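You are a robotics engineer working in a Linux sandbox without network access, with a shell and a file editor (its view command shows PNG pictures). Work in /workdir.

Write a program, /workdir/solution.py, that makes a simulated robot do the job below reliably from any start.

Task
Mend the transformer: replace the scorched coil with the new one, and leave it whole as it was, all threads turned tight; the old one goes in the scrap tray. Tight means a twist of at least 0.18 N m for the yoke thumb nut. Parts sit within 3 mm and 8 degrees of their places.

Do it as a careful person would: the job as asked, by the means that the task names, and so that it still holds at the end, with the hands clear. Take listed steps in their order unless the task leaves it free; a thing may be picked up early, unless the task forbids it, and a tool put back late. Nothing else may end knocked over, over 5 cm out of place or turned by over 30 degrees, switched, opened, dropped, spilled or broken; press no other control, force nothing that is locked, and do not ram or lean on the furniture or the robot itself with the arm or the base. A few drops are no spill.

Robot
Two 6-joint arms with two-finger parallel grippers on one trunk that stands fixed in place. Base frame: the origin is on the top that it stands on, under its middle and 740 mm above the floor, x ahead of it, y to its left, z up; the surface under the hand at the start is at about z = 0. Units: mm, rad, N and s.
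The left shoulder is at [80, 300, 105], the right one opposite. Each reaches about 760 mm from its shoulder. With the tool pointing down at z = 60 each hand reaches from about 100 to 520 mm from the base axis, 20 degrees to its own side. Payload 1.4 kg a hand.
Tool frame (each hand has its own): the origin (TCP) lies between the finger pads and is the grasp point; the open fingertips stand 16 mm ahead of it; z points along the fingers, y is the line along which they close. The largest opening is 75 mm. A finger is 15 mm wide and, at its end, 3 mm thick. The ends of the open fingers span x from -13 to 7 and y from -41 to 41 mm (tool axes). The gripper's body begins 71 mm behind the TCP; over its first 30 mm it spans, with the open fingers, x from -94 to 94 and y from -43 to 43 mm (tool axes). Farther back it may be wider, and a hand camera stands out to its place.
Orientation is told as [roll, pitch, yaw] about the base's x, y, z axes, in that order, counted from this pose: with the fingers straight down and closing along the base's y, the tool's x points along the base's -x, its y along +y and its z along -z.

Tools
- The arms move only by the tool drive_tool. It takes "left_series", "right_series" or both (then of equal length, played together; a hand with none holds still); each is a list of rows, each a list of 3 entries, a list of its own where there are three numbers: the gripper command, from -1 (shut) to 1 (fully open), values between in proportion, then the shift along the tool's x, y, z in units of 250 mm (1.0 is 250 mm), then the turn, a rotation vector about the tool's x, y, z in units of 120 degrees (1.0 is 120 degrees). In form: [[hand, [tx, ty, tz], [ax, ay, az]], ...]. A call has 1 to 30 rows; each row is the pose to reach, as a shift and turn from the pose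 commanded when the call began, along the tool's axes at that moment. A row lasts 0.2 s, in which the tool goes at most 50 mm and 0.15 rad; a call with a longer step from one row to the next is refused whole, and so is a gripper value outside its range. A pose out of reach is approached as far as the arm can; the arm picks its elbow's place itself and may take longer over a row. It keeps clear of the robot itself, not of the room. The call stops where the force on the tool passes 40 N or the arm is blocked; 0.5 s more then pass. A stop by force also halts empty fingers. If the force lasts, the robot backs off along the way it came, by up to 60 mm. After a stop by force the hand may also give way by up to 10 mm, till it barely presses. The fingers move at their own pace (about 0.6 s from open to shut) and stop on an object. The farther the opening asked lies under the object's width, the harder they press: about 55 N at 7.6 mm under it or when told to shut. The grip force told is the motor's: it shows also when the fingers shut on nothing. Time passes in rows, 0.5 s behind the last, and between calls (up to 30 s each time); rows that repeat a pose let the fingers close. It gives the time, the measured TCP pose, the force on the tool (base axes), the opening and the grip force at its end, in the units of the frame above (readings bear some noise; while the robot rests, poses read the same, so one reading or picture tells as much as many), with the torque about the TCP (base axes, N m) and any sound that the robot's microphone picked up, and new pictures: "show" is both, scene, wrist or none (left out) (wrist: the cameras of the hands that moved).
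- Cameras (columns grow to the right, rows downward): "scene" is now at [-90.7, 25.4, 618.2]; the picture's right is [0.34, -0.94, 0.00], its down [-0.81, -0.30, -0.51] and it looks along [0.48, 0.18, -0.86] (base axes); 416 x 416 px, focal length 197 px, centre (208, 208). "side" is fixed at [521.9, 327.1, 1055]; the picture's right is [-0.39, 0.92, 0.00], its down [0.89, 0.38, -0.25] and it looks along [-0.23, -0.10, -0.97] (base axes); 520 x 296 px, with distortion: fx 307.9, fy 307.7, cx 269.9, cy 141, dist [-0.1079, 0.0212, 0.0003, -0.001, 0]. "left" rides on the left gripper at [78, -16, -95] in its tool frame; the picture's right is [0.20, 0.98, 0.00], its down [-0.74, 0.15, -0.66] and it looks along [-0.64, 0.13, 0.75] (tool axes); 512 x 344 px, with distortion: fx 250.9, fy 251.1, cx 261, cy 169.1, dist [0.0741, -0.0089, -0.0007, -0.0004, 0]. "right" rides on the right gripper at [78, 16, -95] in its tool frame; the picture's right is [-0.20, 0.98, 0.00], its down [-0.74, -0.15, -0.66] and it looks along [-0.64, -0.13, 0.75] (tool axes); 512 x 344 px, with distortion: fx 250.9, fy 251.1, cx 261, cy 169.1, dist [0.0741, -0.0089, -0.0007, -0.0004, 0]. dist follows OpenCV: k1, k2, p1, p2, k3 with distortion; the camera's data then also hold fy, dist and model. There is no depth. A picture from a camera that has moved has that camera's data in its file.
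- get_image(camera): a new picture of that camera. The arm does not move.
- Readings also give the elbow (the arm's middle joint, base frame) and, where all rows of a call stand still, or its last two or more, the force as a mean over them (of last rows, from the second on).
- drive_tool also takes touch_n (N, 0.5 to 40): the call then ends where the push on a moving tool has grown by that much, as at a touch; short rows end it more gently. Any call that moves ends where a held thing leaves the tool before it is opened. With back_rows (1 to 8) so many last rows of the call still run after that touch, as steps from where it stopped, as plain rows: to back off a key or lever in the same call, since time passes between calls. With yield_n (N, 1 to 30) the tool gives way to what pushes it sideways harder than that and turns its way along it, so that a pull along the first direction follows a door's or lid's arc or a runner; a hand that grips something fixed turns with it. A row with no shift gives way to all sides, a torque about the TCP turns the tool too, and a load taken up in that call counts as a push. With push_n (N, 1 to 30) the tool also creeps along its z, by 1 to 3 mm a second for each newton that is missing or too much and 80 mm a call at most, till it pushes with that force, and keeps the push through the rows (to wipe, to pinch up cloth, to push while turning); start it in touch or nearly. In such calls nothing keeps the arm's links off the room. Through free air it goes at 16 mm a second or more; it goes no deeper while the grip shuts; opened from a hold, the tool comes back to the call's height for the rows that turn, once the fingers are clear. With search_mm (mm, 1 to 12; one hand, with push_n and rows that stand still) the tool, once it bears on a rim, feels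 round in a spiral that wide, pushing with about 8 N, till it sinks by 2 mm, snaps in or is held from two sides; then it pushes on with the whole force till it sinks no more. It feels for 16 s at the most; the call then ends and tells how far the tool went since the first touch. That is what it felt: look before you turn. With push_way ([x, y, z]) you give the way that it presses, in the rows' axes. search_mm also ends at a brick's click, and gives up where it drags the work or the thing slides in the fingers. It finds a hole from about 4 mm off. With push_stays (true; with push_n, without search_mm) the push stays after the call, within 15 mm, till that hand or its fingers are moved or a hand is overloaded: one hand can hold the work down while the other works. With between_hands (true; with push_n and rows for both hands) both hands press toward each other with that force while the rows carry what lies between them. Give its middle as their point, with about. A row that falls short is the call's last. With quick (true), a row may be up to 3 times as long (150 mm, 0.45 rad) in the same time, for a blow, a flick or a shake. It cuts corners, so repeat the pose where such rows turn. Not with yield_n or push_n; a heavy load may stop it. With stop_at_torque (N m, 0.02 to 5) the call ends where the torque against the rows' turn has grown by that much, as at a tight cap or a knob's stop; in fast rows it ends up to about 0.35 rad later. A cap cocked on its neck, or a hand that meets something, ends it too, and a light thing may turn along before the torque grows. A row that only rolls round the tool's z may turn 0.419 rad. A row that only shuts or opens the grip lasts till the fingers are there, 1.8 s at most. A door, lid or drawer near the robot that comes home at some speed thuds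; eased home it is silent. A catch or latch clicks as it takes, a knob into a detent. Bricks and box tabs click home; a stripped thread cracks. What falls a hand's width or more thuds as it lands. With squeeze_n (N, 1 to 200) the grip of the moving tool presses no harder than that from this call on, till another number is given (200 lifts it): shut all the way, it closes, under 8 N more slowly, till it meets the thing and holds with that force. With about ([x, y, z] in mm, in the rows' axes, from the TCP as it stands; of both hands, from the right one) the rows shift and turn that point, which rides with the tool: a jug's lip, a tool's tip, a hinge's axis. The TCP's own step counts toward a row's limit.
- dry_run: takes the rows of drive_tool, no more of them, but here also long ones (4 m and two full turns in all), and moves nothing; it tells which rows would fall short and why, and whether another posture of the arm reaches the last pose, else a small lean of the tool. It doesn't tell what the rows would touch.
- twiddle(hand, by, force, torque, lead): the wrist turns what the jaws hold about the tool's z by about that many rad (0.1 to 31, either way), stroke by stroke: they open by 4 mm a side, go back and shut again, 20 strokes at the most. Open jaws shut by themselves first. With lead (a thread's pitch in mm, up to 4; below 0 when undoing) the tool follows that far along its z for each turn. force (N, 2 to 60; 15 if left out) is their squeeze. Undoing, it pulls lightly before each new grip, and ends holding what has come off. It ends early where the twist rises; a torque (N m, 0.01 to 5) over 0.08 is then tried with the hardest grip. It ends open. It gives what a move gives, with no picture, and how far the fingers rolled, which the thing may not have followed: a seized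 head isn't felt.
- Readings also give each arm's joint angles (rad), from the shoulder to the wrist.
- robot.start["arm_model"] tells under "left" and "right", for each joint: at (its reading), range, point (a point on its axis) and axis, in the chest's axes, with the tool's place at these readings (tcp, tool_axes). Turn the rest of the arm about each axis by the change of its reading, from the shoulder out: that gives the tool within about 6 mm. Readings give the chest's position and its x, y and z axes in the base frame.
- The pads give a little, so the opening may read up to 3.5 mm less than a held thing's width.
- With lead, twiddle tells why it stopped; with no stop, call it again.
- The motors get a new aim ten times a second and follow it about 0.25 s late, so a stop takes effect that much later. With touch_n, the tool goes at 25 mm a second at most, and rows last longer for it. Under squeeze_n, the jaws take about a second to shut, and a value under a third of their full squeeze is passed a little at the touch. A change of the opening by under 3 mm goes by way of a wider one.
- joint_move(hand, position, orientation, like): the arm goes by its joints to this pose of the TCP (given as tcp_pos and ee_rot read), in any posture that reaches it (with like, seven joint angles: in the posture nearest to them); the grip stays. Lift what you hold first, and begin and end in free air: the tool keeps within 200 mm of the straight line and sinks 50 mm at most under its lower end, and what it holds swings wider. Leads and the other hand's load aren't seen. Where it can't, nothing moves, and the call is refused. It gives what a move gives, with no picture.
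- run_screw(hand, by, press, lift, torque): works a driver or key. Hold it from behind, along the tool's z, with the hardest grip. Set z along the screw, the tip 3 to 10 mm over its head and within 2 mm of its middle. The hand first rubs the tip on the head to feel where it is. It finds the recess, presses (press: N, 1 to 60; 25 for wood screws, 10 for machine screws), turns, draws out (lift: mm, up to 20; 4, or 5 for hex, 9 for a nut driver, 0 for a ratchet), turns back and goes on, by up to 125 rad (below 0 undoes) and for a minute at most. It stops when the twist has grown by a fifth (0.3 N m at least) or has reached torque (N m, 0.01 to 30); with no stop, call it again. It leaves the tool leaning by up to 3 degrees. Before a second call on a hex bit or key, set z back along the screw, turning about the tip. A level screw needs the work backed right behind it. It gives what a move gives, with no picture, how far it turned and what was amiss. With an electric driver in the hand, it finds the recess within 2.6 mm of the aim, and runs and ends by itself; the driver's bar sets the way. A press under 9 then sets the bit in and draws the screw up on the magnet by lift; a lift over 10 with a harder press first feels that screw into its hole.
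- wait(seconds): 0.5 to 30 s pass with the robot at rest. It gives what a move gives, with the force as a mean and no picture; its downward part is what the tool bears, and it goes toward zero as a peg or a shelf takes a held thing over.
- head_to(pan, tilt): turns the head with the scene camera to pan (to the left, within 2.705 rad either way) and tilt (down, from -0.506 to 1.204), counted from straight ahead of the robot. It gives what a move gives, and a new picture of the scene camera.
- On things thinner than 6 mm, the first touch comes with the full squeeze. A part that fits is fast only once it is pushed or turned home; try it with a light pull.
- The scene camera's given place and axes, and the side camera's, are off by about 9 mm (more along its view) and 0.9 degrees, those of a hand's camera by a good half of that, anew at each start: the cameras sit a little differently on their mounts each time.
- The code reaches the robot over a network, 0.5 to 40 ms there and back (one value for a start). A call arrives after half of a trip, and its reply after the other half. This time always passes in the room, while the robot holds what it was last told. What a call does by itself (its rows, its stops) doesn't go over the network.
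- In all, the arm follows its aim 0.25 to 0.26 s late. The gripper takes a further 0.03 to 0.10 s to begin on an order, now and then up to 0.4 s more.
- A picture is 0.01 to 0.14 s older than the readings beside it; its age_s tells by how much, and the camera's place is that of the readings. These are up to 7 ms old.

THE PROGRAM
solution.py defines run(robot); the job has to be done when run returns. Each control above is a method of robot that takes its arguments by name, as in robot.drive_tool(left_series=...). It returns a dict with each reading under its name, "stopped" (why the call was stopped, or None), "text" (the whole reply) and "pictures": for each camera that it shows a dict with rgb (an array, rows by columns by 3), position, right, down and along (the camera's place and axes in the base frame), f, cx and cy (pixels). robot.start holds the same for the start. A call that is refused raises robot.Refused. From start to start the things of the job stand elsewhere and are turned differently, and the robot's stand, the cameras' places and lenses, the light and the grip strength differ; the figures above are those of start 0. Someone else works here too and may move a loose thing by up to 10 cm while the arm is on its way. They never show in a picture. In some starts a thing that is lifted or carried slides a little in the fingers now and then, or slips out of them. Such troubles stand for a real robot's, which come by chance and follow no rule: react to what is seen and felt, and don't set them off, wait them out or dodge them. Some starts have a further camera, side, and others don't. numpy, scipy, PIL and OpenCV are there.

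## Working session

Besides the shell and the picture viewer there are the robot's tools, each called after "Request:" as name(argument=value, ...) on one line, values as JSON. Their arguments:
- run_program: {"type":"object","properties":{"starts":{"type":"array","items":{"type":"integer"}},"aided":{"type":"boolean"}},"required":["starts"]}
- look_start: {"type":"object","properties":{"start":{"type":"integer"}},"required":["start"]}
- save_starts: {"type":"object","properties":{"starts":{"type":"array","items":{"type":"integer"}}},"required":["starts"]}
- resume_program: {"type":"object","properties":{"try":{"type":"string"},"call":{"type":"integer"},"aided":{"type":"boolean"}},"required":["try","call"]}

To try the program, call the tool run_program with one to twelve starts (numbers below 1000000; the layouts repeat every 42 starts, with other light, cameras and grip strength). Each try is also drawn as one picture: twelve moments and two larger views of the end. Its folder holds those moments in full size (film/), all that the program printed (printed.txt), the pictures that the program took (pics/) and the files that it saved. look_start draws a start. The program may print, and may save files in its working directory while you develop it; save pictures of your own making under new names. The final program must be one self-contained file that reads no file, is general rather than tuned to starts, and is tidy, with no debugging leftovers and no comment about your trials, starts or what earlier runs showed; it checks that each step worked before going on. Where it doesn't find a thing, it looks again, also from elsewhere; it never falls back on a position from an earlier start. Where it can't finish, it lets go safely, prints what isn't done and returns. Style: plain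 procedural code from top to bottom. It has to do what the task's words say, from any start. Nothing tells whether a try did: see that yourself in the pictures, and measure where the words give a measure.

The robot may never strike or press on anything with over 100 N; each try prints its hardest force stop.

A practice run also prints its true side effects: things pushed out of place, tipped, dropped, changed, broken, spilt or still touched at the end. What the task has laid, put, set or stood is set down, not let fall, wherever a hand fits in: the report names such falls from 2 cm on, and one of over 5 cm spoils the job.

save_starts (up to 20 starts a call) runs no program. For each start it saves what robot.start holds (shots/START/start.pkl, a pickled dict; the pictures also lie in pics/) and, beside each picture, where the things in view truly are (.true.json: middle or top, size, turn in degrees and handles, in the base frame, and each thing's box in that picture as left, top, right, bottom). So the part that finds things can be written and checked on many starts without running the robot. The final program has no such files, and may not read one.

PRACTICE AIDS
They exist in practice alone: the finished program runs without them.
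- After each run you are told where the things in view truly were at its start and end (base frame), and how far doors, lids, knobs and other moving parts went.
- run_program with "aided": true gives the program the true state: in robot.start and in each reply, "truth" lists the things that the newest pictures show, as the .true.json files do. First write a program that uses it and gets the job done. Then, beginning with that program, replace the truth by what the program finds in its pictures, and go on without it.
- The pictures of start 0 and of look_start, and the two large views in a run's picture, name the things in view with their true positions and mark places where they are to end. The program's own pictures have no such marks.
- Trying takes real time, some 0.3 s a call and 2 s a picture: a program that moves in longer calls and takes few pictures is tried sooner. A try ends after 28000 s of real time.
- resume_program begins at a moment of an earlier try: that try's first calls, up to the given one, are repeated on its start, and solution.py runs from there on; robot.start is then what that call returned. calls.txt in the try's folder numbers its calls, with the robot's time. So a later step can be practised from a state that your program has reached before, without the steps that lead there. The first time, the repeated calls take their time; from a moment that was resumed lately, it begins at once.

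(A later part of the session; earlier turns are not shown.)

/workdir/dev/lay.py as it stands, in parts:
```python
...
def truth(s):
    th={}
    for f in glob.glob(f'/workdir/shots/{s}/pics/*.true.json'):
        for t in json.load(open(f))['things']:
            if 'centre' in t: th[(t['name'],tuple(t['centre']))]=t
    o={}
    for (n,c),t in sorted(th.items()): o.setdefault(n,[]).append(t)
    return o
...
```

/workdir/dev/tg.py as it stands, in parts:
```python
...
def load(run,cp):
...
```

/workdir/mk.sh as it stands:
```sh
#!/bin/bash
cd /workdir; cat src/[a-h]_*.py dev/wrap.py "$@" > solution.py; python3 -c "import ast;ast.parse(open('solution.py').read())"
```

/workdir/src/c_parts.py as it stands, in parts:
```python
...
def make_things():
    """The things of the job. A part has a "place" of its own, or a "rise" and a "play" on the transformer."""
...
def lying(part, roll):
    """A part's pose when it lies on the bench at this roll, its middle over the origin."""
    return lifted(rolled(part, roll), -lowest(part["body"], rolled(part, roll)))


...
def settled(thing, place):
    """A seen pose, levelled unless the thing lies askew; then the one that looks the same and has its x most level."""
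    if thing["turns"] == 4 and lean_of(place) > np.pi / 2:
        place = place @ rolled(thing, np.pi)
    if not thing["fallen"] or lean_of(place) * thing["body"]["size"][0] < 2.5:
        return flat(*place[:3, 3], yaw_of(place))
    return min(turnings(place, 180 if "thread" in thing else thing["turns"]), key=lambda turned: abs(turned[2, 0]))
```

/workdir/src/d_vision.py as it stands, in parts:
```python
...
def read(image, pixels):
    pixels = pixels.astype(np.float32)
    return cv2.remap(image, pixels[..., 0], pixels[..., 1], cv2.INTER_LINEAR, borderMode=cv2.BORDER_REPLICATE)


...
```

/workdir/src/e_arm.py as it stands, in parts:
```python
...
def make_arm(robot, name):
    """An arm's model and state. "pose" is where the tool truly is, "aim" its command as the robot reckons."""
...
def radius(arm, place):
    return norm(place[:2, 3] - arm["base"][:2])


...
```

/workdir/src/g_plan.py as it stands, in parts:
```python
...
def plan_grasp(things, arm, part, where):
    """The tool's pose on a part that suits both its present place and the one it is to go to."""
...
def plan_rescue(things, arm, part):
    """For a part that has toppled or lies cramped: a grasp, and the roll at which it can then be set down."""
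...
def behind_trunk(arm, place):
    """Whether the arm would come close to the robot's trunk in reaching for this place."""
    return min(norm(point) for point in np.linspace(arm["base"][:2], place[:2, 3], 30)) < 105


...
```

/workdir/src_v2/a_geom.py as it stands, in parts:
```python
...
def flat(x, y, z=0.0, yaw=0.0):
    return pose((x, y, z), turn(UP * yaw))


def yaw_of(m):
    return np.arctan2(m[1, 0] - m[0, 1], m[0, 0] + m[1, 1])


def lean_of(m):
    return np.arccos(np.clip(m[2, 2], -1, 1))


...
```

```bash
cd /workdir && cat dev/wrap.py dev/x10.py dev/x13.py dev/tg.py dev/off.py dev/clean.py dev/ed.py
```

```text
# ---- dev only
import pickle, time, traceback
np.set_printoptions(precision=2, suppress=True, linewidth=220)
LOGF = open('log.txt', 'w'); LOG = []; NCALL = [0]; LAST = [None]; START = [None]
def log(*a): print(*a, file=LOGF, flush=True)
class Spy:
    def __init__(s, robot): s.r = robot; s.start = robot.start; s.Refused = robot.Refused; LAST[0] = START[0] = robot.start
    def __getattr__(s, name):
        def call(**kw):
            try: r = getattr(s.r, name)(**kw)
            except s.Refused as e:
                log('REFUSED', name, e); raise
            NCALL[0] += 1; LAST[0] = r
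            h = kw.get('hand') or kw.get('camera') or ('left' if 'left_series' in kw else 'right')
            if h not in ('left', 'right'): h = 'left'
            opts = {k: v for k, v in kw.items() if not k.endswith('series')}
            n = len(kw.get(h + '_series', []))
            extra = [l for l in r['text'].split('\n') if l and not l.startswith(('left_', 'right_', 'chest', 'head', 'clock', 'left joints', 'right joints', 'stops so'))]
            if name != 'get_image':
                log('#%d' % NCALL[0], name, h, n, opts, 't', r.get('clock'), 'p', r.get(h + '_tcp_pos'), r.get(h + '_ee_rot'), 'F', r.get(h + '_contact_force'), 'T', r.get(h + '_torque'), 'gap', r.get(h + '_finger_gap'), r.get(h + '_grasp_force'), extra)
            else: log('#%d' % NCALL[0], 'image', kw['camera'], 't', r.get('clock'))
            LOG.append(dict(n=NCALL[0], name=name, kw=kw, r=r))
            return r
        return call
def truth(name, r=None):
    return [t for t in (r or LAST[0]).get('truth', []) if t['name'] == name and 'centre' in t]
def true_flat(name, r=None, k=0):
    t = truth(name, r)[k]
    return flat(*t['centre'][:2], t['foot_top_z'][0], np.radians(t['yaw']))
def show(m): return '(%.1f %.1f %.1f | yaw %.1f lean %.1f)' % (*m[:3, 3], np.degrees(yaw_of(m)), np.degrees(lean_of(m)))
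def six(v): return '[%.1f %.1f %.1f | %.1f %.1f %.1f]' % (*v[:3], *np.degrees(v[3:]))
def overlay(view, items, name, k=2):
    im = cv2.resize((255 * (view['rgb'][:, :, ::-1] / 255.) ** 0.7).astype(np.uint8), None, fx=k, fy=k, interpolation=cv2.INTER_CUBIC)
    back = inv(view['camera'])
    for (body, place), col in zip(items, [(0, 255, 255), (255, 0, 255), (255, 255, 0), (0, 255, 0)]):
        others = view.get('fingers', []) + [(b, back @ p) for b, p in items if b is not body]
        uv = (project(view, carry(back @ place, outline(view, body, back @ place, others)[0])) + .5) * k - .5
        for u in uv: cv2.circle(im, (int(round(u[0] * 4)), int(round(u[1] * 4))), 3, col, -1, cv2.LINE_AA, 2)
    cv2.imwrite('o_%03d_%s.jpg' % (NCALL[0], name), im)
def draw_map(arm, things, marks=()):
    im = np.hstack([cv2.resize(np.uint8(255 - 255 * arm['crowding'][k][::-1, ::-1]), None, fx=3, fy=3, interpolation=cv2.INTER_NEAREST) for k in (0, 3, 7)])
    cv2.imwrite('map_%s_%03d.png' % (arm['name'], NCALL[0]), im)
def strip(o):
    if isinstance(o, dict): return {k: (None if k in ('robot', 'solids') else strip(v)) for k, v in o.items()}
    if isinstance(o, (list, tuple)): return type(o)(strip(v) for v in o)
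    return o
def checkpoint(*objs):
    pickle.dump(strip(objs), open('cp_%d.pkl' % NCALL[0], 'wb')); log('CHECKPOINT', NCALL[0])
def restore(robot, run, n):
    objs = pickle.load(open('/workdir/runs/%s/cp_%d.pkl' % (run, n), 'rb')); NCALL[0] = n
    def put(o):
        if isinstance(o, dict):
            if 'robot' in o: o['robot'] = robot
            for k, v in o.items():
                if k != 'robot': put(v)
        if isinstance(o, (list, tuple)):
            for v in o: put(v)
    put(objs); return objs
job = run
def run(robot):
    try: main(Spy(robot))
    except Exception: log(traceback.format_exc()); print(traceback.format_exc()[-900:])
    pickle.dump(LOG, open('log.pkl', 'wb'))
def save(things, arms, k):
    keep = [(a.pop('robot'), [v.pop('paint') for v in a['views']]) for a in arms]
    sol = {n: t.pop('solids') for n, t in things.items() if 'solids' in t}
    for a in arms:
        for v in a['views']: v['rgb'] = v['rgb'].astype(np.uint8)
    pickle.dump((things, arms, k), open('cp_%d.pkl' % NCALL[0], 'wb')); log('CHECKPOINT', NCALL[0], 'next step', k)
    for a, (r, ps) in zip(arms, keep):
        a['robot'] = r
        for v, p in zip(a['views'], ps): v['paint'] = p; v['rgb'] = v['rgb'].astype(np.float32)
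    for n in sol: things[n]['solids'] = sol[n]
def resume(robot, run, n):
    things, arms, k = pickle.load(open('/workdir/runs/%s/cp_%d.pkl' % (run, n), 'rb')); NCALL[0] = n
    fresh = make_things()
    for name, t in things.items(): t.update({key: v for key, v in fresh[name].items() if key not in ('place', 'rise', 'missing', 'fallen', 'play', 'tight') or key not in t})
    for a in arms:
        a['robot'] = robot
        for v in a['views']:
            w = make_view(dict(rgb=v['rgb'], position=(0, 0, 0), right=(1, 0, 0), down=(0, 1, 0), along=(0, 0, 1), f=1, cx=0, cy=0)); v['paint'], v['rgb'] = w['paint'], w['rgb']
    return things, arms, k
def main(robot):
    job(robot)
def go(things, arms, first):
    for k, (_, step, *what) in list(enumerate(STEPS))[first:]:
        try: persist(things, arms, step, *what)
        except Setback as e:
            log('GAVE UP', e); print('gave up at', what); break
        save(things, arms, k + 1)
    clear_away(things, arms)
# drop drill: lets go of the load at chosen moments
DR = np.random.default_rng(int(time.time()) % 100000)
PLAN = {'first nut': 3, 'second nut': 1, 'yoke': 3, 'old coil': 1, 'new coil': 2}
LEFT = dict(PLAN); PHASE = [0]
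follow0 = follow
def follow(arm, postures, rest=1, free=True):
    load = arm['load']
    if load and LEFT[load['thing']['name']] > 0 and not load['roll'] and underside(arm, arm['pose']) > 15 and DR.random() < 0.45:
        LEFT[load['thing']['name']] -= 1
        k = int(DR.integers(1, len(postures) + 1))
        if k > 3: follow0(arm, postures[:k - 3], 0, False)
        aims, last = [], arm['aim']
        for aim in lead(arm, postures[max(k - 3, 0):k + 2]):
            count = row_count(last, aim, 48, 0.145); aims += [between(last, aim, (j + 1) / count) for j in range(count)]; last = aim
        drive(arm, aims, load['thing']['width'] + 6)
        log('DROP', load['thing']['name'], 'from', show(arm['pose'] @ load['in_hand']))
        drive(arm, [arm['aim']] * 2)
        drive(arm, [arm['aim']], 0)
        log('NOT DROPPED'); return
    return follow0(arm, postures, rest, free)
examine0 = examine
def examine(things, arm, part, views):
    r = examine0(things, arm, part, views)
    tn = {'yoke': 'core yoke', 'old coil': 'scorched coil', 'new coil': 'new coil'}.get(part['name'], 'yoke thumb nut')
    log('EXAMINED', r, part['name'], carry(part['place'], UP * part['middle']), show(part['place']), 'TRUE', [(t['centre'], t['yaw'], t['tilt']) for t in truth(tn)])
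    return r
def main(robot):
    things, arms = make_things(), make_arms(robot)
    for k, (_, step, *what) in enumerate(STEPS[:8]):
        if k == 6: LEFT.update({'yoke': 2, 'first nut': 2})
        try: persist(things, arms, step, *what)
        except Setback as e:
            log('GAVE UP', e); print('gave up at', what); break
        save(things, arms, k + 1)
exec(open('/workdir/dev/off.py').read())
_L={}
def load(run,cp):
    if run not in _L: _L[run]={l['n']:l for l in pickle.load(open(f'/workdir/runs/{run}/log.pkl','rb'))}
    old,arms,k=pickle.load(open(f'/workdir/runs/{run}/cp_{cp}.pkl','rb')); things=make_things()
    for n,t in things.items(): t.update({key:old[n][key] for key in ('place','rise','missing','fallen','play','tight','home') if key in old[n]})
    for a,b in (arms,arms[::-1]):
        a['mate']=b; a.setdefault('tried',[])
        for v in a['views']:
            w=make_view(dict(rgb=v['rgb'],position=(0,0,0),right=(1,0,0),down=(0,1,0),along=(0,0,1),f=1,cx=0,cy=0)); v['paint'],v['rgb']=w['paint'],w['rgb']
    return things,arms,_L[run]
def view_at(L,arm,n):
    r=L[n]['r']; take_reading(arm,r); v=make_view(r['pictures'][arm['name']]); v.update(joints=arm['joints'],gap=arm['gap']); return place_camera(arm,v)
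def looks_before(L,n,k=3): return [m for m in sorted(L) if m<=n and L[m]['kw'].get('show')=='wrist'][-k:]
TN={'yoke':'core yoke','old coil':'scorched coil','new coil':'new coil'}
def cases(run):
    """all examinations of a run: (call of last look, part)"""
    out=[]; n=0
    for line in open(f'/workdir/runs/{run}/log.txt'):
        if line.startswith('#'): n=int(line.split()[0][1:])
        if line.startswith('unravel'):
            w=line.split(); out.append((n,w[1],w[2] if w[2]=='yoke' else w[2]+' '+w[3]))
    return out
def test(run,cp,n,name,k=3,**state):
    things,arms,L=load(run,cp); ns=looks_before(L,n,k); arm=[a for a in arms if a['name']+'_series' in L[ns[-1]]['kw']][0]
    for key,v in state.items(): things[key.replace('_',' ')].update(v)
    views=[view_at(L,arm,m) for m in ns]; part=things[name]; part.update(rise=None,missing=True,fallen=True)
    if 'tumbled' in globals(): tumbled(part)
    t=time.time(); sure,place=unravel(things,arm,views,part)
    tr=[(t['centre'],t['yaw'],t['tilt']) for t in L[ns[0]]['r'].get('truth',[]) if t['name']==TN.get(name,'yoke thumb nut') and 'centre' in t and t['centre'][2]<105]
    print(run,n,name,'=>',round(sure,2),place is not None and (carry(place,UP*part['middle']).round(),show(place)),'TRUE',tr,'%.0fs'%(time.time()-t),flush=True)
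    return [draw(v,[(looks(part,place),place)]) for v in views] if place is not None else []
import pickle,sys,time,glob,os,types
sys.path.insert(0,'/workdir/dev')
for f in sorted(glob.glob('/workdir/src/[a-h]_*.py')): exec(compile(open(f).read(),f,'exec'))
np.set_printoptions(precision=2,suppress=True,linewidth=200)
import lay
ST=lay.ST
def start_of(s): return pickle.load(open(f'/workdir/shots/{s}/start.pkl','rb'))
def arms_of(st):
    r=types.SimpleNamespace(start=st); return make_arms(r)
def tp(t): return flat(*t['centre'][:2],t['foot_top_z'][0],np.radians(t['yaw']))
def show(m): return '(%.1f %.1f %.1f | yaw %.1f lean %.1f)' % (*m[:3, 3], np.degrees(yaw_of(m)), np.degrees(lean_of(m)))
def six(v): return '[%.1f %.1f %.1f | %.1f %.1f %.1f]' % (*v[:3], *np.degrees(v[3:]))
def log(*a): pass
def overlay(*a): pass
def draw(view,items,k=1,gam=0.7):
    im=cv2.resize((255*(view['rgb'][:,:,::-1]/255.)**gam).astype(np.uint8),None,fx=k,fy=k,interpolation=cv2.INTER_CUBIC)
    back=inv(view['camera'])
    for (body,place),col in zip(items,[(0,255,255),(255,0,255),(255,255,0),(0,255,0)]*3):
        others=view.get('fingers',[])+[(b,back@p) for b,p in items if p is not place]
        uv=(project(view,carry(back@place,outline(view,body,back@place,others)[0]))+.5)*k-.5
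        for u in uv: cv2.circle(im,(int(round(u[0]*4)),int(round(u[1]*4))),3,col,-1,cv2.LINE_AA,2)
    return im
def grid(ims,cols,out='/workdir/dev/m.png'):
    H=max(i.shape[0] for i in ims);W=max(i.shape[1] for i in ims)
    ims=[cv2.copyMakeBorder(i,0,H-i.shape[0],0,W-i.shape[1],0) for i in ims]
    while len(ims)%cols: ims.append(ims[0]*0)
    cv2.imwrite(out,np.vstack([np.hstack(ims[i:i+cols]) for i in range(0,len(ims),cols)]))
import glob, re, ast
src = "".join(open(f).read() for f in sorted(glob.glob('/workdir/src/[a-h]_*.py')))
out = []
for line in src.split('\n'):
    s = line.strip()
    if s.startswith(('log(', 'overlay(', 'save(', 'shown = [(body, place)]', 'shown.append(', 'if place is not None: overlay', 'if place is not None: [overlay')) or s.endswith('# dev'):
        continue
    out.append(line)
text = '\n'.join(out)
ast.parse(text)
assert not re.search(r'(?<![\w.])(log|overlay|save|show|six)\(', text), re.findall(r'.*(?<![\w.])(?:log|overlay|save|show|six)\(.*', text)
open('/workdir/solution.py', 'w').write(text)
print(len(out), 'lines;', [i + 1 for i, l in enumerate(out) if len(l) > 120])
def sub(f, old, new, count=1):
    p='/workdir/src/'+f; s=open(p).read()
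    assert s.count(old)>=1, (f, old[:60])
    assert count!=1 or s.count(old)==1, (f, 'multiple', old[:60])
    open(p,'w').write(s.replace(old,new))
def swap(f, start, end, new):
    p='/workdir/src/'+f; s=open(p).read(); a=s.index(start); b=s.index(end,a+1) if end else len(s)
    open(p,'w').write(s[:a]+new+s[b:])
```

```bash
cd /workdir && cat dev/lay.py; ls runs | tail -40; ls runs/027_start22/*.pkl runs/025_start*/*.pkl; cat dev/t1.py; python3 -c "
import sys; sys.path.insert(0,'dev')
import lay
for t in lay.truth(0): print(t)
"
```

```text
import json,glob,pickle,numpy as np
def truth(s):
    th={}
    for f in glob.glob(f'/workdir/shots/{s}/pics/*.true.json'):
        for t in json.load(open(f))['things']:
            if 'centre' in t: th[(t['name'],tuple(t['centre']))]=t
    o={}
    for (n,c),t in sorted(th.items()): o.setdefault(n,[]).append(t)
    return o
ST=[s for s in range(42) if s!=23]
if __name__=='__main__':
  for s in ST:
    t=truth(s); o='%2d '%s
    for h,b in(('L',np.array([60,300])),('R',np.array([60,-300]))):
        r=lambda x:int(np.linalg.norm(np.array(x['centre'][:2])-b))
        o+=h+' nuts %3d %3d yoke %3d old %3d new %3d tray %3d | '%(*[r(x) for x in t['yoke thumb nut']],r(t['core yoke'][0]),r(t['scorched coil'][0]),r(t['new coil'][0]),r(t['scrap tray'][0]))
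    c=t['transformer core'][0]
    d=np.array(c['centre'][:2])-[60,300]
    print(o, 'yaw-rel L %d'%((c['yaw']-np.degrees(np.arctan2(d[1],d[0]))+180)%360-180))
007_start7
008_start0
009_start0
010_start0
011_start0
012_start0
013_start0
014_start0
015_start0
016_start0
017_start11
017_start21
017_start3
017_start6
018_start11
018_start14
018_start21
018_start3
019_start0
019_start3
020_start3
020_start7
021_start7
022_start7
023_start7
024_start7
025_start0
025_start11
025_start14
025_start41
026_start13
026_start17
026_start20
026_start22
026_start3
026_start9
027_start12
028_start12
029_start8
030_start8
runs/025_start0/cp_121.pkl
runs/025_start0/cp_139.pkl
runs/025_start0/cp_157.pkl
runs/025_start0/cp_183.pkl
runs/025_start0/cp_217.pkl
runs/025_start0/cp_272.pkl
runs/025_start0/cp_330.pkl
runs/025_start0/cp_34.pkl
runs/025_start0/cp_361.pkl
runs/025_start0/cp_396.pkl
runs/025_start0/cp_78.pkl
runs/025_start0/log.pkl
runs/025_start11/cp_127.pkl
runs/025_start11/cp_145.pkl
runs/025_start11/cp_164.pkl
runs/025_start11/cp_206.pkl
runs/025_start11/cp_232.pkl
runs/025_start11/cp_299.pkl
runs/025_start11/cp_33.pkl
runs/025_start11/cp_354.pkl
runs/025_start11/cp_386.pkl
runs/025_start11/cp_415.pkl
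runs/025_start11/cp_85.pkl
runs/025_start11/log.pkl
runs/025_start14/cp_122.pkl
runs/025_start14/cp_136.pkl
runs/025_start14/cp_20.pkl
runs/025_start14/cp_62.pkl
runs/025_start14/log.pkl
runs/025_start41/cp_107.pkl
runs/025_start41/cp_125.pkl
runs/025_start41/cp_149.pkl
runs/025_start41/cp_186.pkl
runs/025_start41/cp_20.pkl
runs/025_start41/cp_212.pkl
runs/025_start41/cp_64.pkl
runs/025_start41/log.pkl
exec(open('/workdir/dev/tg.py').read())
which=int(sys.argv[1]); ims=[]
C=[('026_start20',161,n,'yoke',k) for n,k in ((136,3),(142,3),(154,5),(160,3),(231,3),(281,3))]+[('026_start13',164,n,'yoke',3) for n in (158,164)]+[('026_start17',184,184,'yoke',3)]+[('026_start9',238,n,'yoke',3) for n in (184,208,238)]+[('026_start9',407,n,'yoke',3) for n in (435,462)]
D=[('026_start22',20,n,'first nut',3) for n in (62,68,87,120,139,160)]+[('026_start9',101,n,'first nut',3) for n in (71,101)]+[('026_start9',155,155,'second nut',3),('026_start20',115,115,'second nut',3),('026_start13',244,271,'first nut',3)]+[('026_start9',488,n,'first nut',3) for n in (520,545,574,604,634)]
for c in (C,D)[which]: test(*c)
core yoke
leaflet
marker pen
new coil
red transformer coil
scorched coil
scrap tray
transformer core
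yoke thumb nutls: cannot access 'runs/027_start22/*.pkl': No such file or directory
```

```bash
cd /workdir && cat > dev/t2.py <<'EOF'
import sys,glob,pickle,time,types
sys.path.insert(0,'/workdir/dev')
import lay
ver=sys.argv[1]
for f in sorted(glob.glob(f'/workdir/{ver}/[a-h]_*.py')): exec(compile(open(f).read(),f,'exec'))
np.set_printoptions(precision=2,suppress=True,linewidth=200)
def show(m): return ''
OUT=[]
def log(*a):
    if a[0]=='grasp': OUT.append('%s>%s c%.1f y%.1f t%.1f'%(a[1][:3],a[2][:2],a[3],a[5],a[7]))
def tp(t): return flat(*t['centre'][:2],t['foot_top_z'][0],np.radians(t['yaw']))
def setup(s):
    st=pickle.load(open(f'/workdir/shots/{s}/start.pkl','rb')); r=types.SimpleNamespace(start=st)
    arms=[make_arm(r,'left'),make_arm(r,'right')]; t=lay.truth(s); things=make_things()
    c=t['transformer core'][0]; things['transformer']['place']=flat(*c['centre'][:2],0,np.radians(c['yaw']))
    things['tray']['place']=tp(t['scrap tray'][0]); things['new coil']['place']=tp(t['new coil'][0])
    arms.sort(key=lambda a: radius(a,things['transformer']['place']))
    return things,arms
if __name__=='__main__':
  for s in [int(x) for x in sys.argv[2:]] or lay.ST:
    things,arms=setup(s); arm=arms[0]; OUT.clear(); t0=time.time()
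    things['first nut']['rise']=things['second nut']['rise']=None
    plan_grasp(things,arm,things['yoke'],'bench'); things['yoke']['rise']=None
    plan_grasp(things,arm,things['old coil'],'tray'); things['old coil']['rise']=None
    new=things['new coil']
    if radius(arm,new['place'])>420 or behind_trunk(arm,new['place']):
        a=min(arms,key=lambda a: radius(a,new['place'])); plan_grasp(things,a,new,'bench')
    else: plan_grasp(things,arm,new,'transformer')
    print(s,' | '.join(OUT),'%.1fs'%(time.time()-t0),flush=True)
EOF
(python3 dev/t2.py src > /tmp/new.txt 2>&1 &) ; python3 dev/t2.py src_v2 > /tmp/old.txt 2>&1; sleep 45; paste /tmp/old.txt /tmp/new.txt
```

```text
0 yok>be c0.1 y3.1 t0.0 | old>tr c0.2 y3.1 t0.0 | new>tr c0.0 y-1.6 t0.0 0.5s	0 yok>be c0.1 y3.1 t0.0 | old>tr c0.2 y3.1 t0.0 | new>tr c0.0 y-1.6 t0.0 0.7s
1 yok>be c0.2 y0.0 t0.0 | old>tr c1.7 y0.0 t0.3 | new>tr c0.0 y-1.6 t0.0 0.8s	1 yok>be c0.2 y0.0 t0.0 | old>tr c1.8 y3.1 t0.3 | new>tr c0.0 y-1.6 t0.0 0.9s
2 yok>be c0.1 y3.1 t0.0 | old>tr c0.4 y3.1 t0.0 | new>be c0.1 y3.1 t0.0 0.4s	2 yok>be c0.1 y3.1 t0.0 | old>tr c0.4 y3.1 t0.0 | new>be c0.1 y3.1 t0.0 0.6s
3 yok>be c0.2 y0.0 t0.0 | old>tr c0.5 y0.0 t0.0 | new>tr c0.1 y3.1 t0.0 0.5s	3 yok>be c0.2 y0.0 t0.0 | old>tr c0.5 y0.0 t0.0 | new>tr c0.1 y3.1 t0.0 0.6s
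4 yok>be c0.1 y0.0 t0.0 | old>tr c0.4 y0.0 t0.0 | new>tr c0.1 y3.1 t0.0 0.4s	4 yok>be c0.1 y0.0 t0.0 | old>tr c0.4 y0.0 t0.0 | new>tr c0.1 y3.1 t0.0 0.6s
5 yok>be c0.0 y0.0 t0.0 | old>tr c0.0 y0.0 t0.0 | new>be c0.0 y0.0 t0.0 0.5s	5 yok>be c0.0 y0.0 t0.0 | old>tr c0.0 y0.0 t0.0 | new>be c0.0 y0.0 t0.0 0.6s
6 yok>be c0.0 y3.1 t0.0 | old>tr c0.3 y3.1 t0.0 | new>be c0.1 y0.0 t0.0 0.4s	6 yok>be c0.0 y3.1 t0.0 | old>tr c0.3 y3.1 t0.0 | new>be c0.1 y0.0 t0.0 0.5s
7 yok>be c0.1 y3.1 t0.0 | old>tr c0.1 y3.1 t0.0 | new>be c0.0 y1.6 t0.0 0.5s	7 yok>be c0.1 y3.1 t0.0 | old>tr c0.1 y3.1 t0.0 | new>be c0.0 y1.6 t0.0 0.6s
8 yok>be c0.1 y0.0 t0.0 | old>tr c0.4 y0.0 t0.0 | new>tr c0.1 y3.1 t0.0 0.5s	8 yok>be c0.1 y0.0 t0.0 | old>tr c0.4 y0.0 t0.0 | new>tr c0.1 y3.1 t0.0 0.6s
9 yok>be c0.2 y3.1 t0.0 | old>tr c0.5 y3.1 t0.0 | new>tr c0.1 y1.6 t0.0 0.4s	9 yok>be c0.2 y3.1 t0.0 | old>tr c0.5 y3.1 t0.0 | new>tr c0.1 y1.6 t0.0 0.6s
10 yok>be c0.1 y3.1 t0.0 | old>tr c0.4 y3.1 t0.0 | new>tr c0.4 y0.0 t0.0 0.5s	10 yok>be c0.1 y3.1 t0.0 | old>tr c0.4 y3.1 t0.0 | new>tr c0.4 y0.0 t0.0 0.6s
11 yok>be c0.1 y0.0 t0.0 | old>tr c0.4 y0.0 t0.0 | new>be c1.7 y1.6 t0.4 0.6s	11 yok>be c0.1 y0.0 t0.0 | old>tr c0.4 y0.0 t0.0 | new>be c1.7 y1.6 t0.4 0.7s
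12 yok>be c0.2 y3.1 t0.0 | old>tr c0.2 y3.1 t0.0 | new>tr c0.0 y0.0 t0.0 0.5s	12 yok>be c0.2 y3.1 t0.0 | old>tr c0.2 y3.1 t0.0 | new>tr c0.0 y0.0 t0.0 0.6s
13 yok>be c0.0 y3.1 t0.0 | old>tr c0.3 y3.1 t0.0 | new>tr c0.3 y3.1 t0.0 0.5s	13 yok>be c0.0 y3.1 t0.0 | old>tr c0.3 y3.1 t0.0 | new>tr c0.3 y3.1 t0.0 0.6s
14 yok>be c0.3 y0.0 t0.0 | old>tr c0.5 y3.1 t0.0 | new>be c0.1 y3.1 t0.0 0.4s	14 yok>be c0.3 y0.0 t0.0 | old>tr c0.5 y3.1 t0.0 | new>be c0.1 y3.1 t0.0 0.6s
15 yok>be c0.2 y0.0 t0.0 | old>tr c0.1 y0.0 t0.0 | new>tr c0.1 y0.0 t0.0 0.4s	15 yok>be c0.2 y0.0 t0.0 | old>tr c0.1 y0.0 t0.0 | new>tr c0.1 y0.0 t0.0 0.6s
16 yok>be c0.2 y3.1 t0.0 | old>tr c0.2 y3.1 t0.0 | new>be c0.1 y0.0 t0.0 0.5s	16 yok>be c0.2 y3.1 t0.0 | old>tr c0.2 y3.1 t0.0 | new>be c0.1 y0.0 t0.0 0.6s
17 yok>be c0.2 y3.1 t0.0 | old>tr c0.5 y3.1 t0.0 | new>tr c0.1 y-1.6 t0.0 0.6s	17 yok>be c0.2 y3.1 t0.0 | old>tr c0.5 y3.1 t0.0 | new>tr c0.1 y-1.6 t0.0 0.7s
18 yok>be c0.1 y3.1 t0.0 | old>tr c0.2 y3.1 t0.0 | new>tr c0.0 y-1.6 t0.0 0.5s	18 yok>be c0.1 y3.1 t0.0 | old>tr c0.2 y3.1 t0.0 | new>tr c0.0 y-1.6 t0.0 0.6s
19 yok>be c0.0 y0.0 t0.0 | old>tr c0.0 y0.0 t0.0 | new>be c0.0 y0.0 t0.0 0.4s	19 yok>be c0.0 y0.0 t0.0 | old>tr c0.0 y0.0 t0.0 | new>be c0.0 y0.0 t0.0 0.6s
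20 yok>be c0.2 y0.0 t0.0 | old>tr c0.5 y0.0 t0.0 | new>tr c0.1 y0.0 t0.0 0.4s	20 yok>be c0.2 y0.0 t0.0 | old>tr c0.5 y0.0 t0.0 | new>tr c0.1 y0.0 t0.0 0.6s
21 yok>be c0.1 y0.0 t0.0 | old>tr c0.4 y0.0 t0.0 | new>be c0.1 y1.6 t0.0 0.4s	21 yok>be c0.1 y0.0 t0.0 | old>tr c0.4 y0.0 t0.0 | new>be c0.1 y1.6 t0.0 0.5s
22 yok>be c0.2 y0.0 t0.0 | old>tr c0.5 y0.0 t0.0 | new>tr c0.0 y0.0 t0.0 0.5s	22 yok>be c0.2 y0.0 t0.0 | old>tr c0.5 y0.0 t0.0 | new>tr c0.0 y0.0 t0.0 0.6s
24 yok>be c0.1 y3.1 t0.0 | old>tr c0.4 y3.1 t0.0 | new>tr c0.3 y1.6 t0.0 0.4s	24 yok>be c0.1 y3.1 t0.0 | old>tr c0.4 y3.1 t0.0 | new>tr c0.3 y1.6 t0.0 0.6s
25 yok>be c0.1 y3.1 t0.0 | old>tr c0.5 y3.1 t0.0 | new>be c0.0 y-1.6 t0.0 0.4s	25 yok>be c0.1 y3.1 t0.0 | old>tr c0.5 y3.1 t0.0 | new>be c0.0 y-1.6 t0.0 0.5s
26 yok>be c0.1 y3.1 t0.0 | old>tr c0.5 y3.1 t0.0 | new>tr c0.0 y-1.6 t0.0 0.6s	26 yok>be c0.1 y3.1 t0.0 | old>tr c0.5 y3.1 t0.0 | new>tr c0.0 y-1.6 t0.0 0.7s
27 yok>be c0.2 y0.0 t0.0 | old>tr c0.5 y0.0 t0.0 | new>tr c0.0 y3.1 t0.0 0.4s	27 yok>be c0.2 y0.0 t0.0 | old>tr c0.5 y0.0 t0.0 | new>tr c0.0 y3.1 t0.0 0.6s
28 yok>be c0.1 y3.1 t0.0 | old>tr c0.4 y3.1 t0.0 | new>tr c0.3 y-1.6 t0.0 0.6s	28 yok>be c0.1 y3.1 t0.0 | old>tr c0.4 y3.1 t0.0 | new>tr c0.3 y-1.6 t0.0 0.8s
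29 yok>be c0.0 y0.0 t0.0 | old>tr c0.3 y0.0 t0.0 | new>be c0.0 y0.0 t0.0 0.4s	29 yok>be c0.0 y0.0 t0.0 | old>tr c0.3 y0.0 t0.0 | new>be c0.0 y0.0 t0.0 0.6s
30 yok>be c0.2 y3.1 t0.0 | old>tr c0.5 y3.1 t0.0 | new>tr c0.0 y1.6 t0.0 0.4s	30 yok>be c0.2 y3.1 t0.0 | old>tr c0.5 y3.1 t0.0 | new>tr c0.0 y1.6 t0.0 0.6s
31 yok>be c0.1 y0.0 t0.0 | old>tr c1.6 y0.0 t0.3 | new>tr c0.1 y1.6 t0.0 0.8s	31 yok>be c0.1 y0.0 t0.0 | old>tr c1.8 y0.0 t0.3 | new>tr c0.2 y0.0 t0.0 0.9s
32 yok>be c0.2 y0.0 t0.0 | old>tr c0.5 y0.0 t0.0 | new>tr c0.1 y-1.6 t0.0 0.4s	32 yok>be c0.2 y0.0 t0.0 | old>tr c0.5 y0.0 t0.0 | new>tr c0.1 y-1.6 t0.0 0.6s
33 yok>be c0.2 y0.0 t0.0 | old>tr c0.2 y0.0 t0.0 | new>tr c0.1 y-1.6 t0.0 0.4s	33 yok>be c0.2 y0.0 t0.0 | old>tr c0.2 y0.0 t0.0 | new>tr c0.1 y-1.6 t0.0 0.6s
34 yok>be c0.2 y0.0 t0.0 | old>tr c0.2 y0.0 t0.0 | new>tr c0.1 y3.1 t0.0 0.4s	34 yok>be c0.2 y0.0 t0.0 | old>tr c0.2 y0.0 t0.0 | new>tr c0.1 y3.1 t0.0 0.6s
35 yok>be c0.2 y0.0 t0.0 | old>tr c1.3 y0.0 t0.2 | new>tr c0.0 y1.6 t0.0 0.7s	35 yok>be c0.2 y0.0 t0.0 | old>tr c1.3 y0.0 t0.1 | new>tr c0.0 y1.6 t0.0 0.9s
36 yok>be c0.2 y3.1 t0.0 | old>tr c0.5 y3.1 t0.0 | new>be c0.1 y0.0 t0.0 0.4s	36 yok>be c0.2 y3.1 t0.0 | old>tr c0.5 y3.1 t0.0 | new>be c0.1 y0.0 t0.0 0.6s
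37 yok>be c0.2 y0.0 t0.0 | old>tr c0.2 y0.0 t0.0 | new>tr c0.1 y-1.6 t0.0 0.6s	37 yok>be c0.2 y0.0 t0.0 | old>tr c0.2 y0.0 t0.0 | new>tr c0.1 y-1.6 t0.0 0.7s
38 yok>be c0.1 y3.1 t0.0 | old>tr c0.2 y3.1 t0.0 | new>be c0.1 y3.1 t0.0 0.5s	38 yok>be c0.1 y3.1 t0.0 | old>tr c0.2 y3.1 t0.0 | new>be c0.1 y3.1 t0.0 0.7s
39 yok>be c0.1 y3.1 t0.0 | old>tr c0.4 y3.1 t0.0 | new>tr c0.3 y3.1 t0.0 0.5s	39 yok>be c0.1 y3.1 t0.0 | old>tr c0.4 y3.1 t0.0 | new>tr c0.3 y3.1 t0.0 0.6s
40 yok>be c0.2 y0.0 t0.0 | old>tr c0.2 y0.0 t0.0 | new>tr c0.1 y0.0 t0.0 0.4s	40 yok>be c0.2 y0.0 t0.0 | old>tr c0.2 y0.0 t0.0 | new>tr c0.1 y0.0 t0.0 0.6s
41 yok>be c0.2 y0.0 t0.0 | old>tr c0.5 y0.0 t0.0 | new>tr c0.1 y1.6 t0.0 0.5s	41 yok>be c0.2 y0.0 t0.0 | old>tr c0.5 y0.0 t0.0 | new>tr c0.1 y1.6 t0.0 0.6s
```

```bash
cd /workdir && cat > dev/t3.py <<'EOF'
import sys
sys.argv=[sys.argv[0],'src']+sys.argv[1:]
exec(open('/workdir/dev/t2.py').read().split("if __name__")[0])
def show(m): return '(%.0f %.0f %.0f | yaw %.0f lean %.0f)' % (*m[:3, 3], np.degrees(yaw_of(m)), np.degrees(lean_of(m)))
def log(*a):
    if a[0]=='rescue': print('   ',*a)
things,arms=setup(3); arm=arms[0]
print(show(things['transformer']['place']),show(things['tray']['place']),show(things['new coil']['place']))
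for name,roll in (('first nut',np.pi),('first nut',np.pi/2),('first nut',0.7),('yoke',np.pi/2),('yoke',np.pi),('new coil',np.pi/2)):
  for (x,y) in ((250,450),(450,350)):
    for yaw in (0,1.0,2.0,3.5,5):
        part=things[name]; part.update(rise=None,fallen=True,place=flat(x,y,0,yaw)@lying(part,roll))
        part['place']=settled(part,part['place'])
        t=time.time(); print(name,round(roll,2),(x,y),yaw,end=' ')
        try: plan_rescue(things,arm,part)
        except Setback as e: print(e)
        print('      %.1fs'%(time.time()-t)) if time.time()-t>3 else None
  part.update(place=None)
EOF
python3 dev/t3.py
```

```text
(226 134 0 | yaw -124 lean 0) (458 215 0 | yaw -138 lean 0) (205 -59 0 | yaw 130 lean 0)
first nut 3.14 (250, 450) 0     rescue first nut 9.29 lean 3.14 -> -1.83 hand (254 448 15 | yaw -30 lean 29) scraping 0.0
first nut 3.14 (250, 450) 1.0     rescue first nut 9.29 lean 3.14 -> -1.83 hand (254 447 15 | yaw -33 lean 29) scraping 0.0
first nut 3.14 (250, 450) 2.0     rescue first nut 9.3 lean 3.14 -> -1.83 hand (254 447 15 | yaw -35 lean 29) scraping 0.0
first nut 3.14 (250, 450) 3.5     rescue first nut 9.3 lean 3.14 -> -1.83 hand (248 455 15 | yaw 111 lean 29) scraping 0.0
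first nut 3.14 (250, 450) 5     rescue first nut 9.29 lean 3.14 -> -1.83 hand (249 455 15 | yaw 106 lean 29) scraping 0.0
first nut 3.14 (450, 350) 0     rescue first nut 9.35 lean 3.14 -> 1.8 hand (443 350 13 | yaw 0 lean 42) scraping 0.61
first nut 3.14 (450, 350) 1.0     rescue first nut 9.36 lean 3.14 -> 1.8 hand (443 350 13 | yaw -3 lean 42) scraping 0.61
first nut 3.14 (450, 350) 2.0     rescue first nut 9.37 lean 3.14 -> 1.8 hand (443 351 13 | yaw -5 lean 42) scraping 0.61
first nut 3.14 (450, 350) 3.5     rescue first nut 9.37 lean 3.14 -> 1.8 hand (444 348 13 | yaw 21 lean 42) scraping 0.61
first nut 3.14 (450, 350) 5     rescue first nut 9.36 lean 3.14 -> 1.8 hand (444 348 13 | yaw 16 lean 42) scraping 0.61
first nut 1.57 (250, 450) 0     rescue first nut 0.92 lean 1.57 -> 0.24 hand (250 443 21 | yaw 90 lean 42) scraping 0.0
first nut 1.57 (250, 450) 1.0     rescue first nut 0.67 lean 1.57 -> -0.16 hand (255 447 21 | yaw -33 lean 35) scraping 0.12
first nut 1.57 (250, 450) 2.0     rescue first nut 2.34 lean 1.57 -> -0.54 hand (252 451 23 | yaw 25 lean 14) scraping 0.0
first nut 1.57 (250, 450) 3.5     rescue first nut 0.67 lean 1.57 -> -0.16 hand (248 455 21 | yaw 111 lean 35) scraping 0.12
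first nut 1.57 (250, 450) 5     rescue first nut 2.16 lean 1.57 -> 0.48 hand (245 449 22 | yaw 16 lean 28) scraping 0.0
first nut 1.57 (450, 350) 0     rescue first nut 1.76 lean 1.57 -> 0.36 hand (450 344 21 | yaw 90 lean 35) scraping 0.11
first nut 1.57 (450, 350) 1.0     rescue first nut 4.33 lean 1.57 -> -0.76 hand (450 350 23 | yaw -33 lean 1) scraping 0.49
first nut 1.57 (450, 350) 2.0     rescue first nut 3.78 lean 1.57 -> -0.76 hand (450 350 23 | yaw 25 lean 1) scraping 0.0
first nut 1.57 (450, 350) 3.5     rescue first nut 0.75 lean 1.57 -> -0.16 hand (448 355 21 | yaw 111 lean 35) scraping 0.12
first nut 1.57 (450, 350) 5     rescue first nut 0.8 lean 1.57 -> 0.24 hand (444 348 21 | yaw 16 lean 42) scraping 0.0
first nut 0.7 (250, 450) 0     rescue first nut 0.14 lean 0.7 -> 0.12 hand (250 450 22 | yaw 90 lean 1) scraping 0.0
first nut 0.7 (250, 450) 1.0     rescue first nut 0.19 lean 0.7 -> 0.0 hand (250 450 22 | yaw -33 lean 1) scraping 0.0
first nut 0.7 (250, 450) 2.0     rescue first nut 0.04 lean 0.7 -> 0.0 hand (250 450 22 | yaw 25 lean 1) scraping 0.0
first nut 0.7 (250, 450) 3.5     rescue first nut 0.19 lean 0.7 -> 0.0 hand (250 450 22 | yaw 111 lean 1) scraping 0.0
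first nut 0.7 (250, 450) 5     rescue first nut 0.06 lean 0.7 -> 0.12 hand (250 450 22 | yaw 16 lean 1) scraping 0.0
first nut 0.7 (450, 350) 0     rescue first nut 0.22 lean 0.7 -> 0.12 hand (450 350 22 | yaw 90 lean 1) scraping 0.0
first nut 0.7 (450, 350) 1.0     rescue first nut 0.12 lean 0.7 -> -0.04 hand (449 351 22 | yaw -33 lean 8) scraping 0.0
first nut 0.7 (450, 350) 2.0     rescue first nut 0.05 lean 0.7 -> 0.0 hand (450 350 22 | yaw 25 lean 1) scraping 0.0
first nut 0.7 (450, 350) 3.5     rescue first nut 0.2 lean 0.7 -> 0.12 hand (450 350 22 | yaw -69 lean 1) scraping 0.0
first nut 0.7 (450, 350) 5     rescue first nut 0.02 lean 0.7 -> 0.12 hand (450 350 22 | yaw 16 lean 1) scraping 0.0
yoke 1.57 (250, 450) 0     rescue yoke 2.53 lean 1.57 -> 0.56 hand (250 450 29 | yaw 0 lean 0) scraping 0.0
yoke 1.57 (250, 450) 1.0     rescue yoke 2.48 lean 1.57 -> 0.56 hand (250 450 29 | yaw 57 lean 0) scraping 0.0
yoke 1.57 (250, 450) 2.0     rescue yoke 2.63 lean 1.57 -> 0.56 hand (250 450 29 | yaw 115 lean 0) scraping 0.0
yoke 1.57 (250, 450) 3.5     rescue yoke 2.47 lean 1.57 -> -0.56 hand (250 450 29 | yaw 21 lean 0) scraping 0.0
yoke 1.57 (250, 450) 5     rescue yoke 2.6 lean 1.57 -> -0.56 hand (250 450 29 | yaw 106 lean 0) scraping 0.0
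yoke 1.57 (450, 350) 0     rescue yoke 2.45 lean 1.57 -> 0.56 hand (450 350 29 | yaw 0 lean 0) scraping 0.0
yoke 1.57 (450, 350) 1.0     rescue yoke 2.56 lean 1.57 -> 0.56 hand (450 350 29 | yaw 57 lean 0) scraping 0.0
yoke 1.57 (450, 350) 2.0     rescue yoke 2.62 lean 1.57 -> -0.56 hand (450 350 29 | yaw -65 lean 0) scraping 0.0
yoke 1.57 (450, 350) 3.5     rescue yoke 2.46 lean 1.57 -> -0.56 hand (450 350 29 | yaw 21 lean 0) scraping 0.0
yoke 1.57 (450, 350) 5     rescue yoke 2.64 lean 1.57 -> 0.56 hand (450 350 29 | yaw -74 lean 0) scraping 0.0
yoke 3.14 (250, 450) 0     rescue yoke 13.1 lean 3.14 -> 2.13 hand (250 450 27 | yaw 0 lean 0) scraping 0.0
yoke 3.14 (250, 450) 1.0     rescue yoke 13.05 lean 3.14 -> 2.13 hand (250 450 27 | yaw 57 lean 0) scraping 0.0
yoke 3.14 (250, 450) 2.0     rescue yoke 13.2 lean 3.14 -> 2.13 hand (250 450 27 | yaw 115 lean 0) scraping 0.0
yoke 3.14 (250, 450) 3.5     rescue yoke 13.05 lean 3.14 -> 2.13 hand (250 450 27 | yaw 21 lean 0) scraping 0.0
yoke 3.14 (250, 450) 5     rescue yoke 13.18 lean 3.14 -> 2.13 hand (250 450 27 | yaw 106 lean 0) scraping 0.0
yoke 3.14 (450, 350) 0     rescue yoke 13.02 lean 3.14 -> 2.13 hand (450 350 27 | yaw 0 lean 0) scraping 0.0
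yoke 3.14 (450, 350) 1.0     rescue yoke 13.13 lean 3.14 -> 2.13 hand (450 350 27 | yaw 57 lean 0) scraping 0.0
yoke 3.14 (450, 350) 2.0     rescue yoke 13.19 lean 3.14 -> 2.13 hand (450 350 27 | yaw -65 lean 0) scraping 0.0
yoke 3.14 (450, 350) 3.5     rescue yoke 13.03 lean 3.14 -> 2.13 hand (450 350 27 | yaw 21 lean 0) scraping 0.0
yoke 3.14 (450, 350) 5     rescue yoke 13.21 lean 3.14 -> 2.13 hand (450 350 27 | yaw -74 lean 0) scraping 0.0
new coil 1.57 (250, 450) 0     rescue new coil 0.5 lean 1.57 -> 0.2 hand (250 442 36 | yaw 90 lean 35) scraping 0.0
new coil 1.57 (250, 450) 1.0     rescue new coil 0.42 lean 1.57 -> -0.16 hand (256 446 37 | yaw -33 lean 28) scraping 0.0
new coil 1.57 (250, 450) 2.0     rescue new coil 1.24 lean 1.57 -> -0.37 hand (253 451 39 | yaw 25 lean 14) scraping 0.0
new coil 1.57 (250, 450) 3.5     rescue new coil 0.42 lean 1.57 -> -0.16 hand (248 456 37 | yaw 111 lean 28) scraping 0.0
new coil 1.57 (250, 450) 5     rescue new coil 1.09 lean 1.57 -> 0.32 hand (244 448 37 | yaw 16 lean 28) scraping 0.0
new coil 1.57 (450, 350) 0     rescue new coil 0.58 lean 1.57 -> 0.2 hand (450 342 36 | yaw 90 lean 35) scraping 0.0
new coil 1.57 (450, 350) 1.0     rescue new coil 2.77 lean 1.57 -> -0.6 hand (450 350 39 | yaw -33 lean 1) scraping 0.0
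new coil 1.57 (450, 350) 2.0     rescue new coil 3.52 lean 1.57 -> -0.72 hand (449 349 39 | yaw 25 lean 6) scraping 0.0
new coil 1.57 (450, 350) 3.5     rescue new coil 0.5 lean 1.57 -> -0.16 hand (448 356 37 | yaw 111 lean 28) scraping 0.0
new coil 1.57 (450, 350) 5     rescue new coil 0.39 lean 1.57 -> 0.2 hand (442 348 36 | yaw 16 lean 35) scraping 0.0
```

```bash
cd /workdir && ./mk.sh dev/x10.py
```

```text
(no output)
```

Request:
run_program(starts=[0,17,14,22], aided=true)

```text
start 0: the program ran to its end; ended at 855 s after 405 calls; force stops 0; side effects: none; picture: runs/031_start0/film.png
truly, at the start (base frame, mm): transformer core middle [233.0, 127.0, 57.0], turned -173.0 degrees; red transformer coil middle [271.0, 132.0, 55.0], turned -173.0 degrees; new coil middle [160.0, -68.0, 22.0], turned 10.0 degrees; core yoke middle [233.0, 127.0, 91.0], turned -173.0 degrees; yoke thumb nut middle [320.0, 138.0, 111.0], turned -173.0 degrees; yoke thumb nut middle [145.0, 116.0, 111.0], turned -173.0 degrees; scorched coil middle [194.0, 122.0, 55.0], turned -173.0 degrees; scrap tray top [512.0, 339.0, 4.0], turned -98.0 degrees; scrap tray middle [512.0, 339.0, 20.0], turned -98.0 degrees; marker pen middle [156.0, -453.0, 9.0], turned -155.0 degrees; leaflet middle [515.0, -43.0, 133.0], turned -138.0 degrees
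truly, at the end (base frame, mm): transformer core middle [233.0, 127.0, 57.0], turned -173.0 degrees; red transformer coil middle [271.0, 132.0, 55.0], turned -173.0 degrees; new coil middle [194.0, 122.0, 55.0], turned 97.0 degrees; core yoke middle [233.0, 127.0, 91.0], turned -173.0 degrees; yoke thumb nut middle [320.0, 138.0, 111.0], turned -151.0 degrees; yoke thumb nut middle [145.0, 116.0, 111.0], turned -136.0 degrees; scorched coil middle [506.0, 339.0, 26.0], turned 81.0 degrees; scrap tray top [512.0, 339.0, 4.0], turned -98.0 degrees; marker pen middle [156.0, -453.0, 9.0], turned -155.0 degrees; leaflet middle [515.0, -43.0, 133.0], turned -138.0 degrees; scrap tray middle [512.0, 339.0, 20.0], turned -98.0 degrees
The transformer is mended.

start 17: the program ran to its end; ended at 797 s after 382 calls; force stops 0; side effects: none; picture: runs/031_start17/film.png
truly, at the start (base frame, mm): transformer core middle [248.0, -223.0, 57.0], turned -96.0 degrees; red transformer coil middle [252.0, -184.0, 55.0], turned -96.0 degrees; new coil middle [230.0, -449.0, 22.0], turned 77.0 degrees; core yoke middle [248.0, -223.0, 91.0], turned -96.0 degrees; yoke thumb nut middle [257.0, -136.0, 111.0], turned -96.0 degrees; yoke thumb nut middle [239.0, -311.0, 111.0], turned -96.0 degrees; scorched coil middle [244.0, -262.0, 55.0], turned -96.0 degrees; scrap tray top [219.0, 147.0, 4.0], turned -93.0 degrees; leaflet middle [506.0, -296.0, 133.0], turned -93.0 degrees; scrap tray middle [219.0, 147.0, 20.0], turned -93.0 degrees; marker pen middle [530.0, -660.0, 9.0], turned -110.0 degrees
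truly, at the end (base frame, mm): transformer core middle [248.0, -223.0, 57.0], turned -96.0 degrees; red transformer coil middle [252.0, -184.0, 55.0], turned -96.0 degrees; new coil middle [245.0, -262.0, 55.0], turned 84.0 degrees; core yoke middle [249.0, -223.0, 91.0], turned -96.0 degrees; yoke thumb nut middle [257.0, -136.0, 111.0], turned -75.0 degrees; yoke thumb nut middle [239.0, -311.0, 111.0], turned -59.0 degrees; scorched coil middle [219.0, 140.0, 26.0], turned 147.0 degrees; scrap tray top [219.0, 147.0, 4.0], turned -93.0 degrees; scrap tray middle [219.0, 147.0, 20.0], turned -93.0 degrees; leaflet middle [506.0, -296.0, 133.0], turned -93.0 degrees
The transformer is mended.

start 14: the program ran to its end; ended at 1024 s after 482 calls; force stops 0; side effects: none; picture: runs/031_start14/film.png
truly, at the start (base frame, mm): transformer core middle [430.0, 121.0, 57.0], turned -136.0 degrees; red transformer coil middle [458.0, 148.0, 55.0], turned -136.0 degrees; new coil middle [259.0, -93.0, 22.0], turned -171.0 degrees; core yoke middle [430.0, 121.0, 91.0], turned -136.0 degrees; yoke thumb nut middle [493.0, 182.0, 111.0], turned -136.0 degrees; yoke thumb nut middle [367.0, 59.0, 111.0], turned -136.0 degrees; scorched coil middle [402.0, 93.0, 55.0], turned -136.0 degrees; scrap tray top [260.0, 185.0, 4.0], turned -160.0 degrees; scrap tray middle [260.0, 185.0, 20.0], turned -160.0 degrees; marker pen middle [191.0, -417.0, 9.0], turned -155.0 degrees; leaflet middle [494.0, -108.0, 133.0], turned -136.0 degrees
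truly, at the end (base frame, mm): transformer core middle [430.0, 121.0, 57.0], turned -136.0 degrees; red transformer coil middle [458.0, 148.0, 55.0], turned -136.0 degrees; new coil middle [402.0, 93.0, 55.0], turned 44.0 degrees; core yoke middle [429.0, 121.0, 91.0], turned -135.0 degrees; yoke thumb nut middle [493.0, 182.0, 111.0], turned 95.0 degrees; yoke thumb nut middle [367.0, 59.0, 111.0], turned 53.0 degrees; scorched coil middle [250.0, 192.0, 26.0], turned 20.0 degrees; scrap tray top [260.0, 185.0, 4.0], turned -160.0 degrees; marker pen middle [191.0, -417.0, 9.0], turned -155.0 degrees; scrap tray middle [260.0, 185.0, 20.0], turned -160.0 degrees; leaflet middle [494.0, -108.0, 133.0], turned -136.0 degrees
Setback: the second nut slipped out of the fingers.
Setback: the left arm was stopped: stopped in row 1 (left hand): the held thing left the tool; the commanded pose is now the measured one.
Setback: the second nut isn't where it was.
The transformer is mended.

start 22: the program ran to its end; ended at 880 s after 406 calls; force stops 0; side effects: none; picture: runs/031_start22/film.png
truly, at the start (base frame, mm): transformer core middle [258.0, 275.0, 57.0], turned -78.0 degrees; red transformer coil middle [250.0, 313.0, 55.0], turned -78.0 degrees; new coil middle [266.0, 93.0, 22.0], turned -46.0 degrees; core yoke middle [258.0, 275.0, 91.0], turned -78.0 degrees; yoke thumb nut middle [240.0, 361.0, 111.0], turned -78.0 degrees; yoke thumb nut middle [276.0, 189.0, 111.0], turned -78.0 degrees; scorched coil middle [266.0, 237.0, 55.0], turned -78.0 degrees; scrap tray top [197.0, 583.0, 4.0], turned -115.0 degrees; marker pen middle [480.0, -210.0, 9.0], turned -110.0 degrees; leaflet middle [480.0, 258.0, 133.0], turned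 -91.0 degrees; scrap tray middle [197.0, 583.0, 20.0], turned -115.0 degrees
truly, at the end (base frame, mm): transformer core middle [258.0, 275.0, 57.0], turned -78.0 degrees; red transformer coil middle [250.0, 313.0, 55.0], turned -78.0 degrees; new coil middle [266.0, 237.0, 55.0], turned 102.0 degrees; core yoke middle [258.0, 276.0, 91.0], turned -78.0 degrees; yoke thumb nut middle [240.0, 361.0, 111.0], turned 32.0 degrees; yoke thumb nut middle [276.0, 189.0, 111.0], turned -172.0 degrees; scorched coil middle [192.0, 574.0, 26.0], turned 155.0 degrees; scrap tray top [197.0, 583.0, 4.0], turned -115.0 degrees; marker pen middle [480.0, -210.0, 9.0], turned -110.0 degrees; leaflet middle [480.0, 258.0, 133.0], turned -91.0 degrees; scrap tray middle [197.0, 583.0, 20.0], turned -115.0 degrees
Setback: the first nut slipped out of the fingers.
Setback: the left arm was stopped: stopped in row 1 (left hand): the held thing left the tool; the commanded pose is now the measured one.
The transformer is mended.
```

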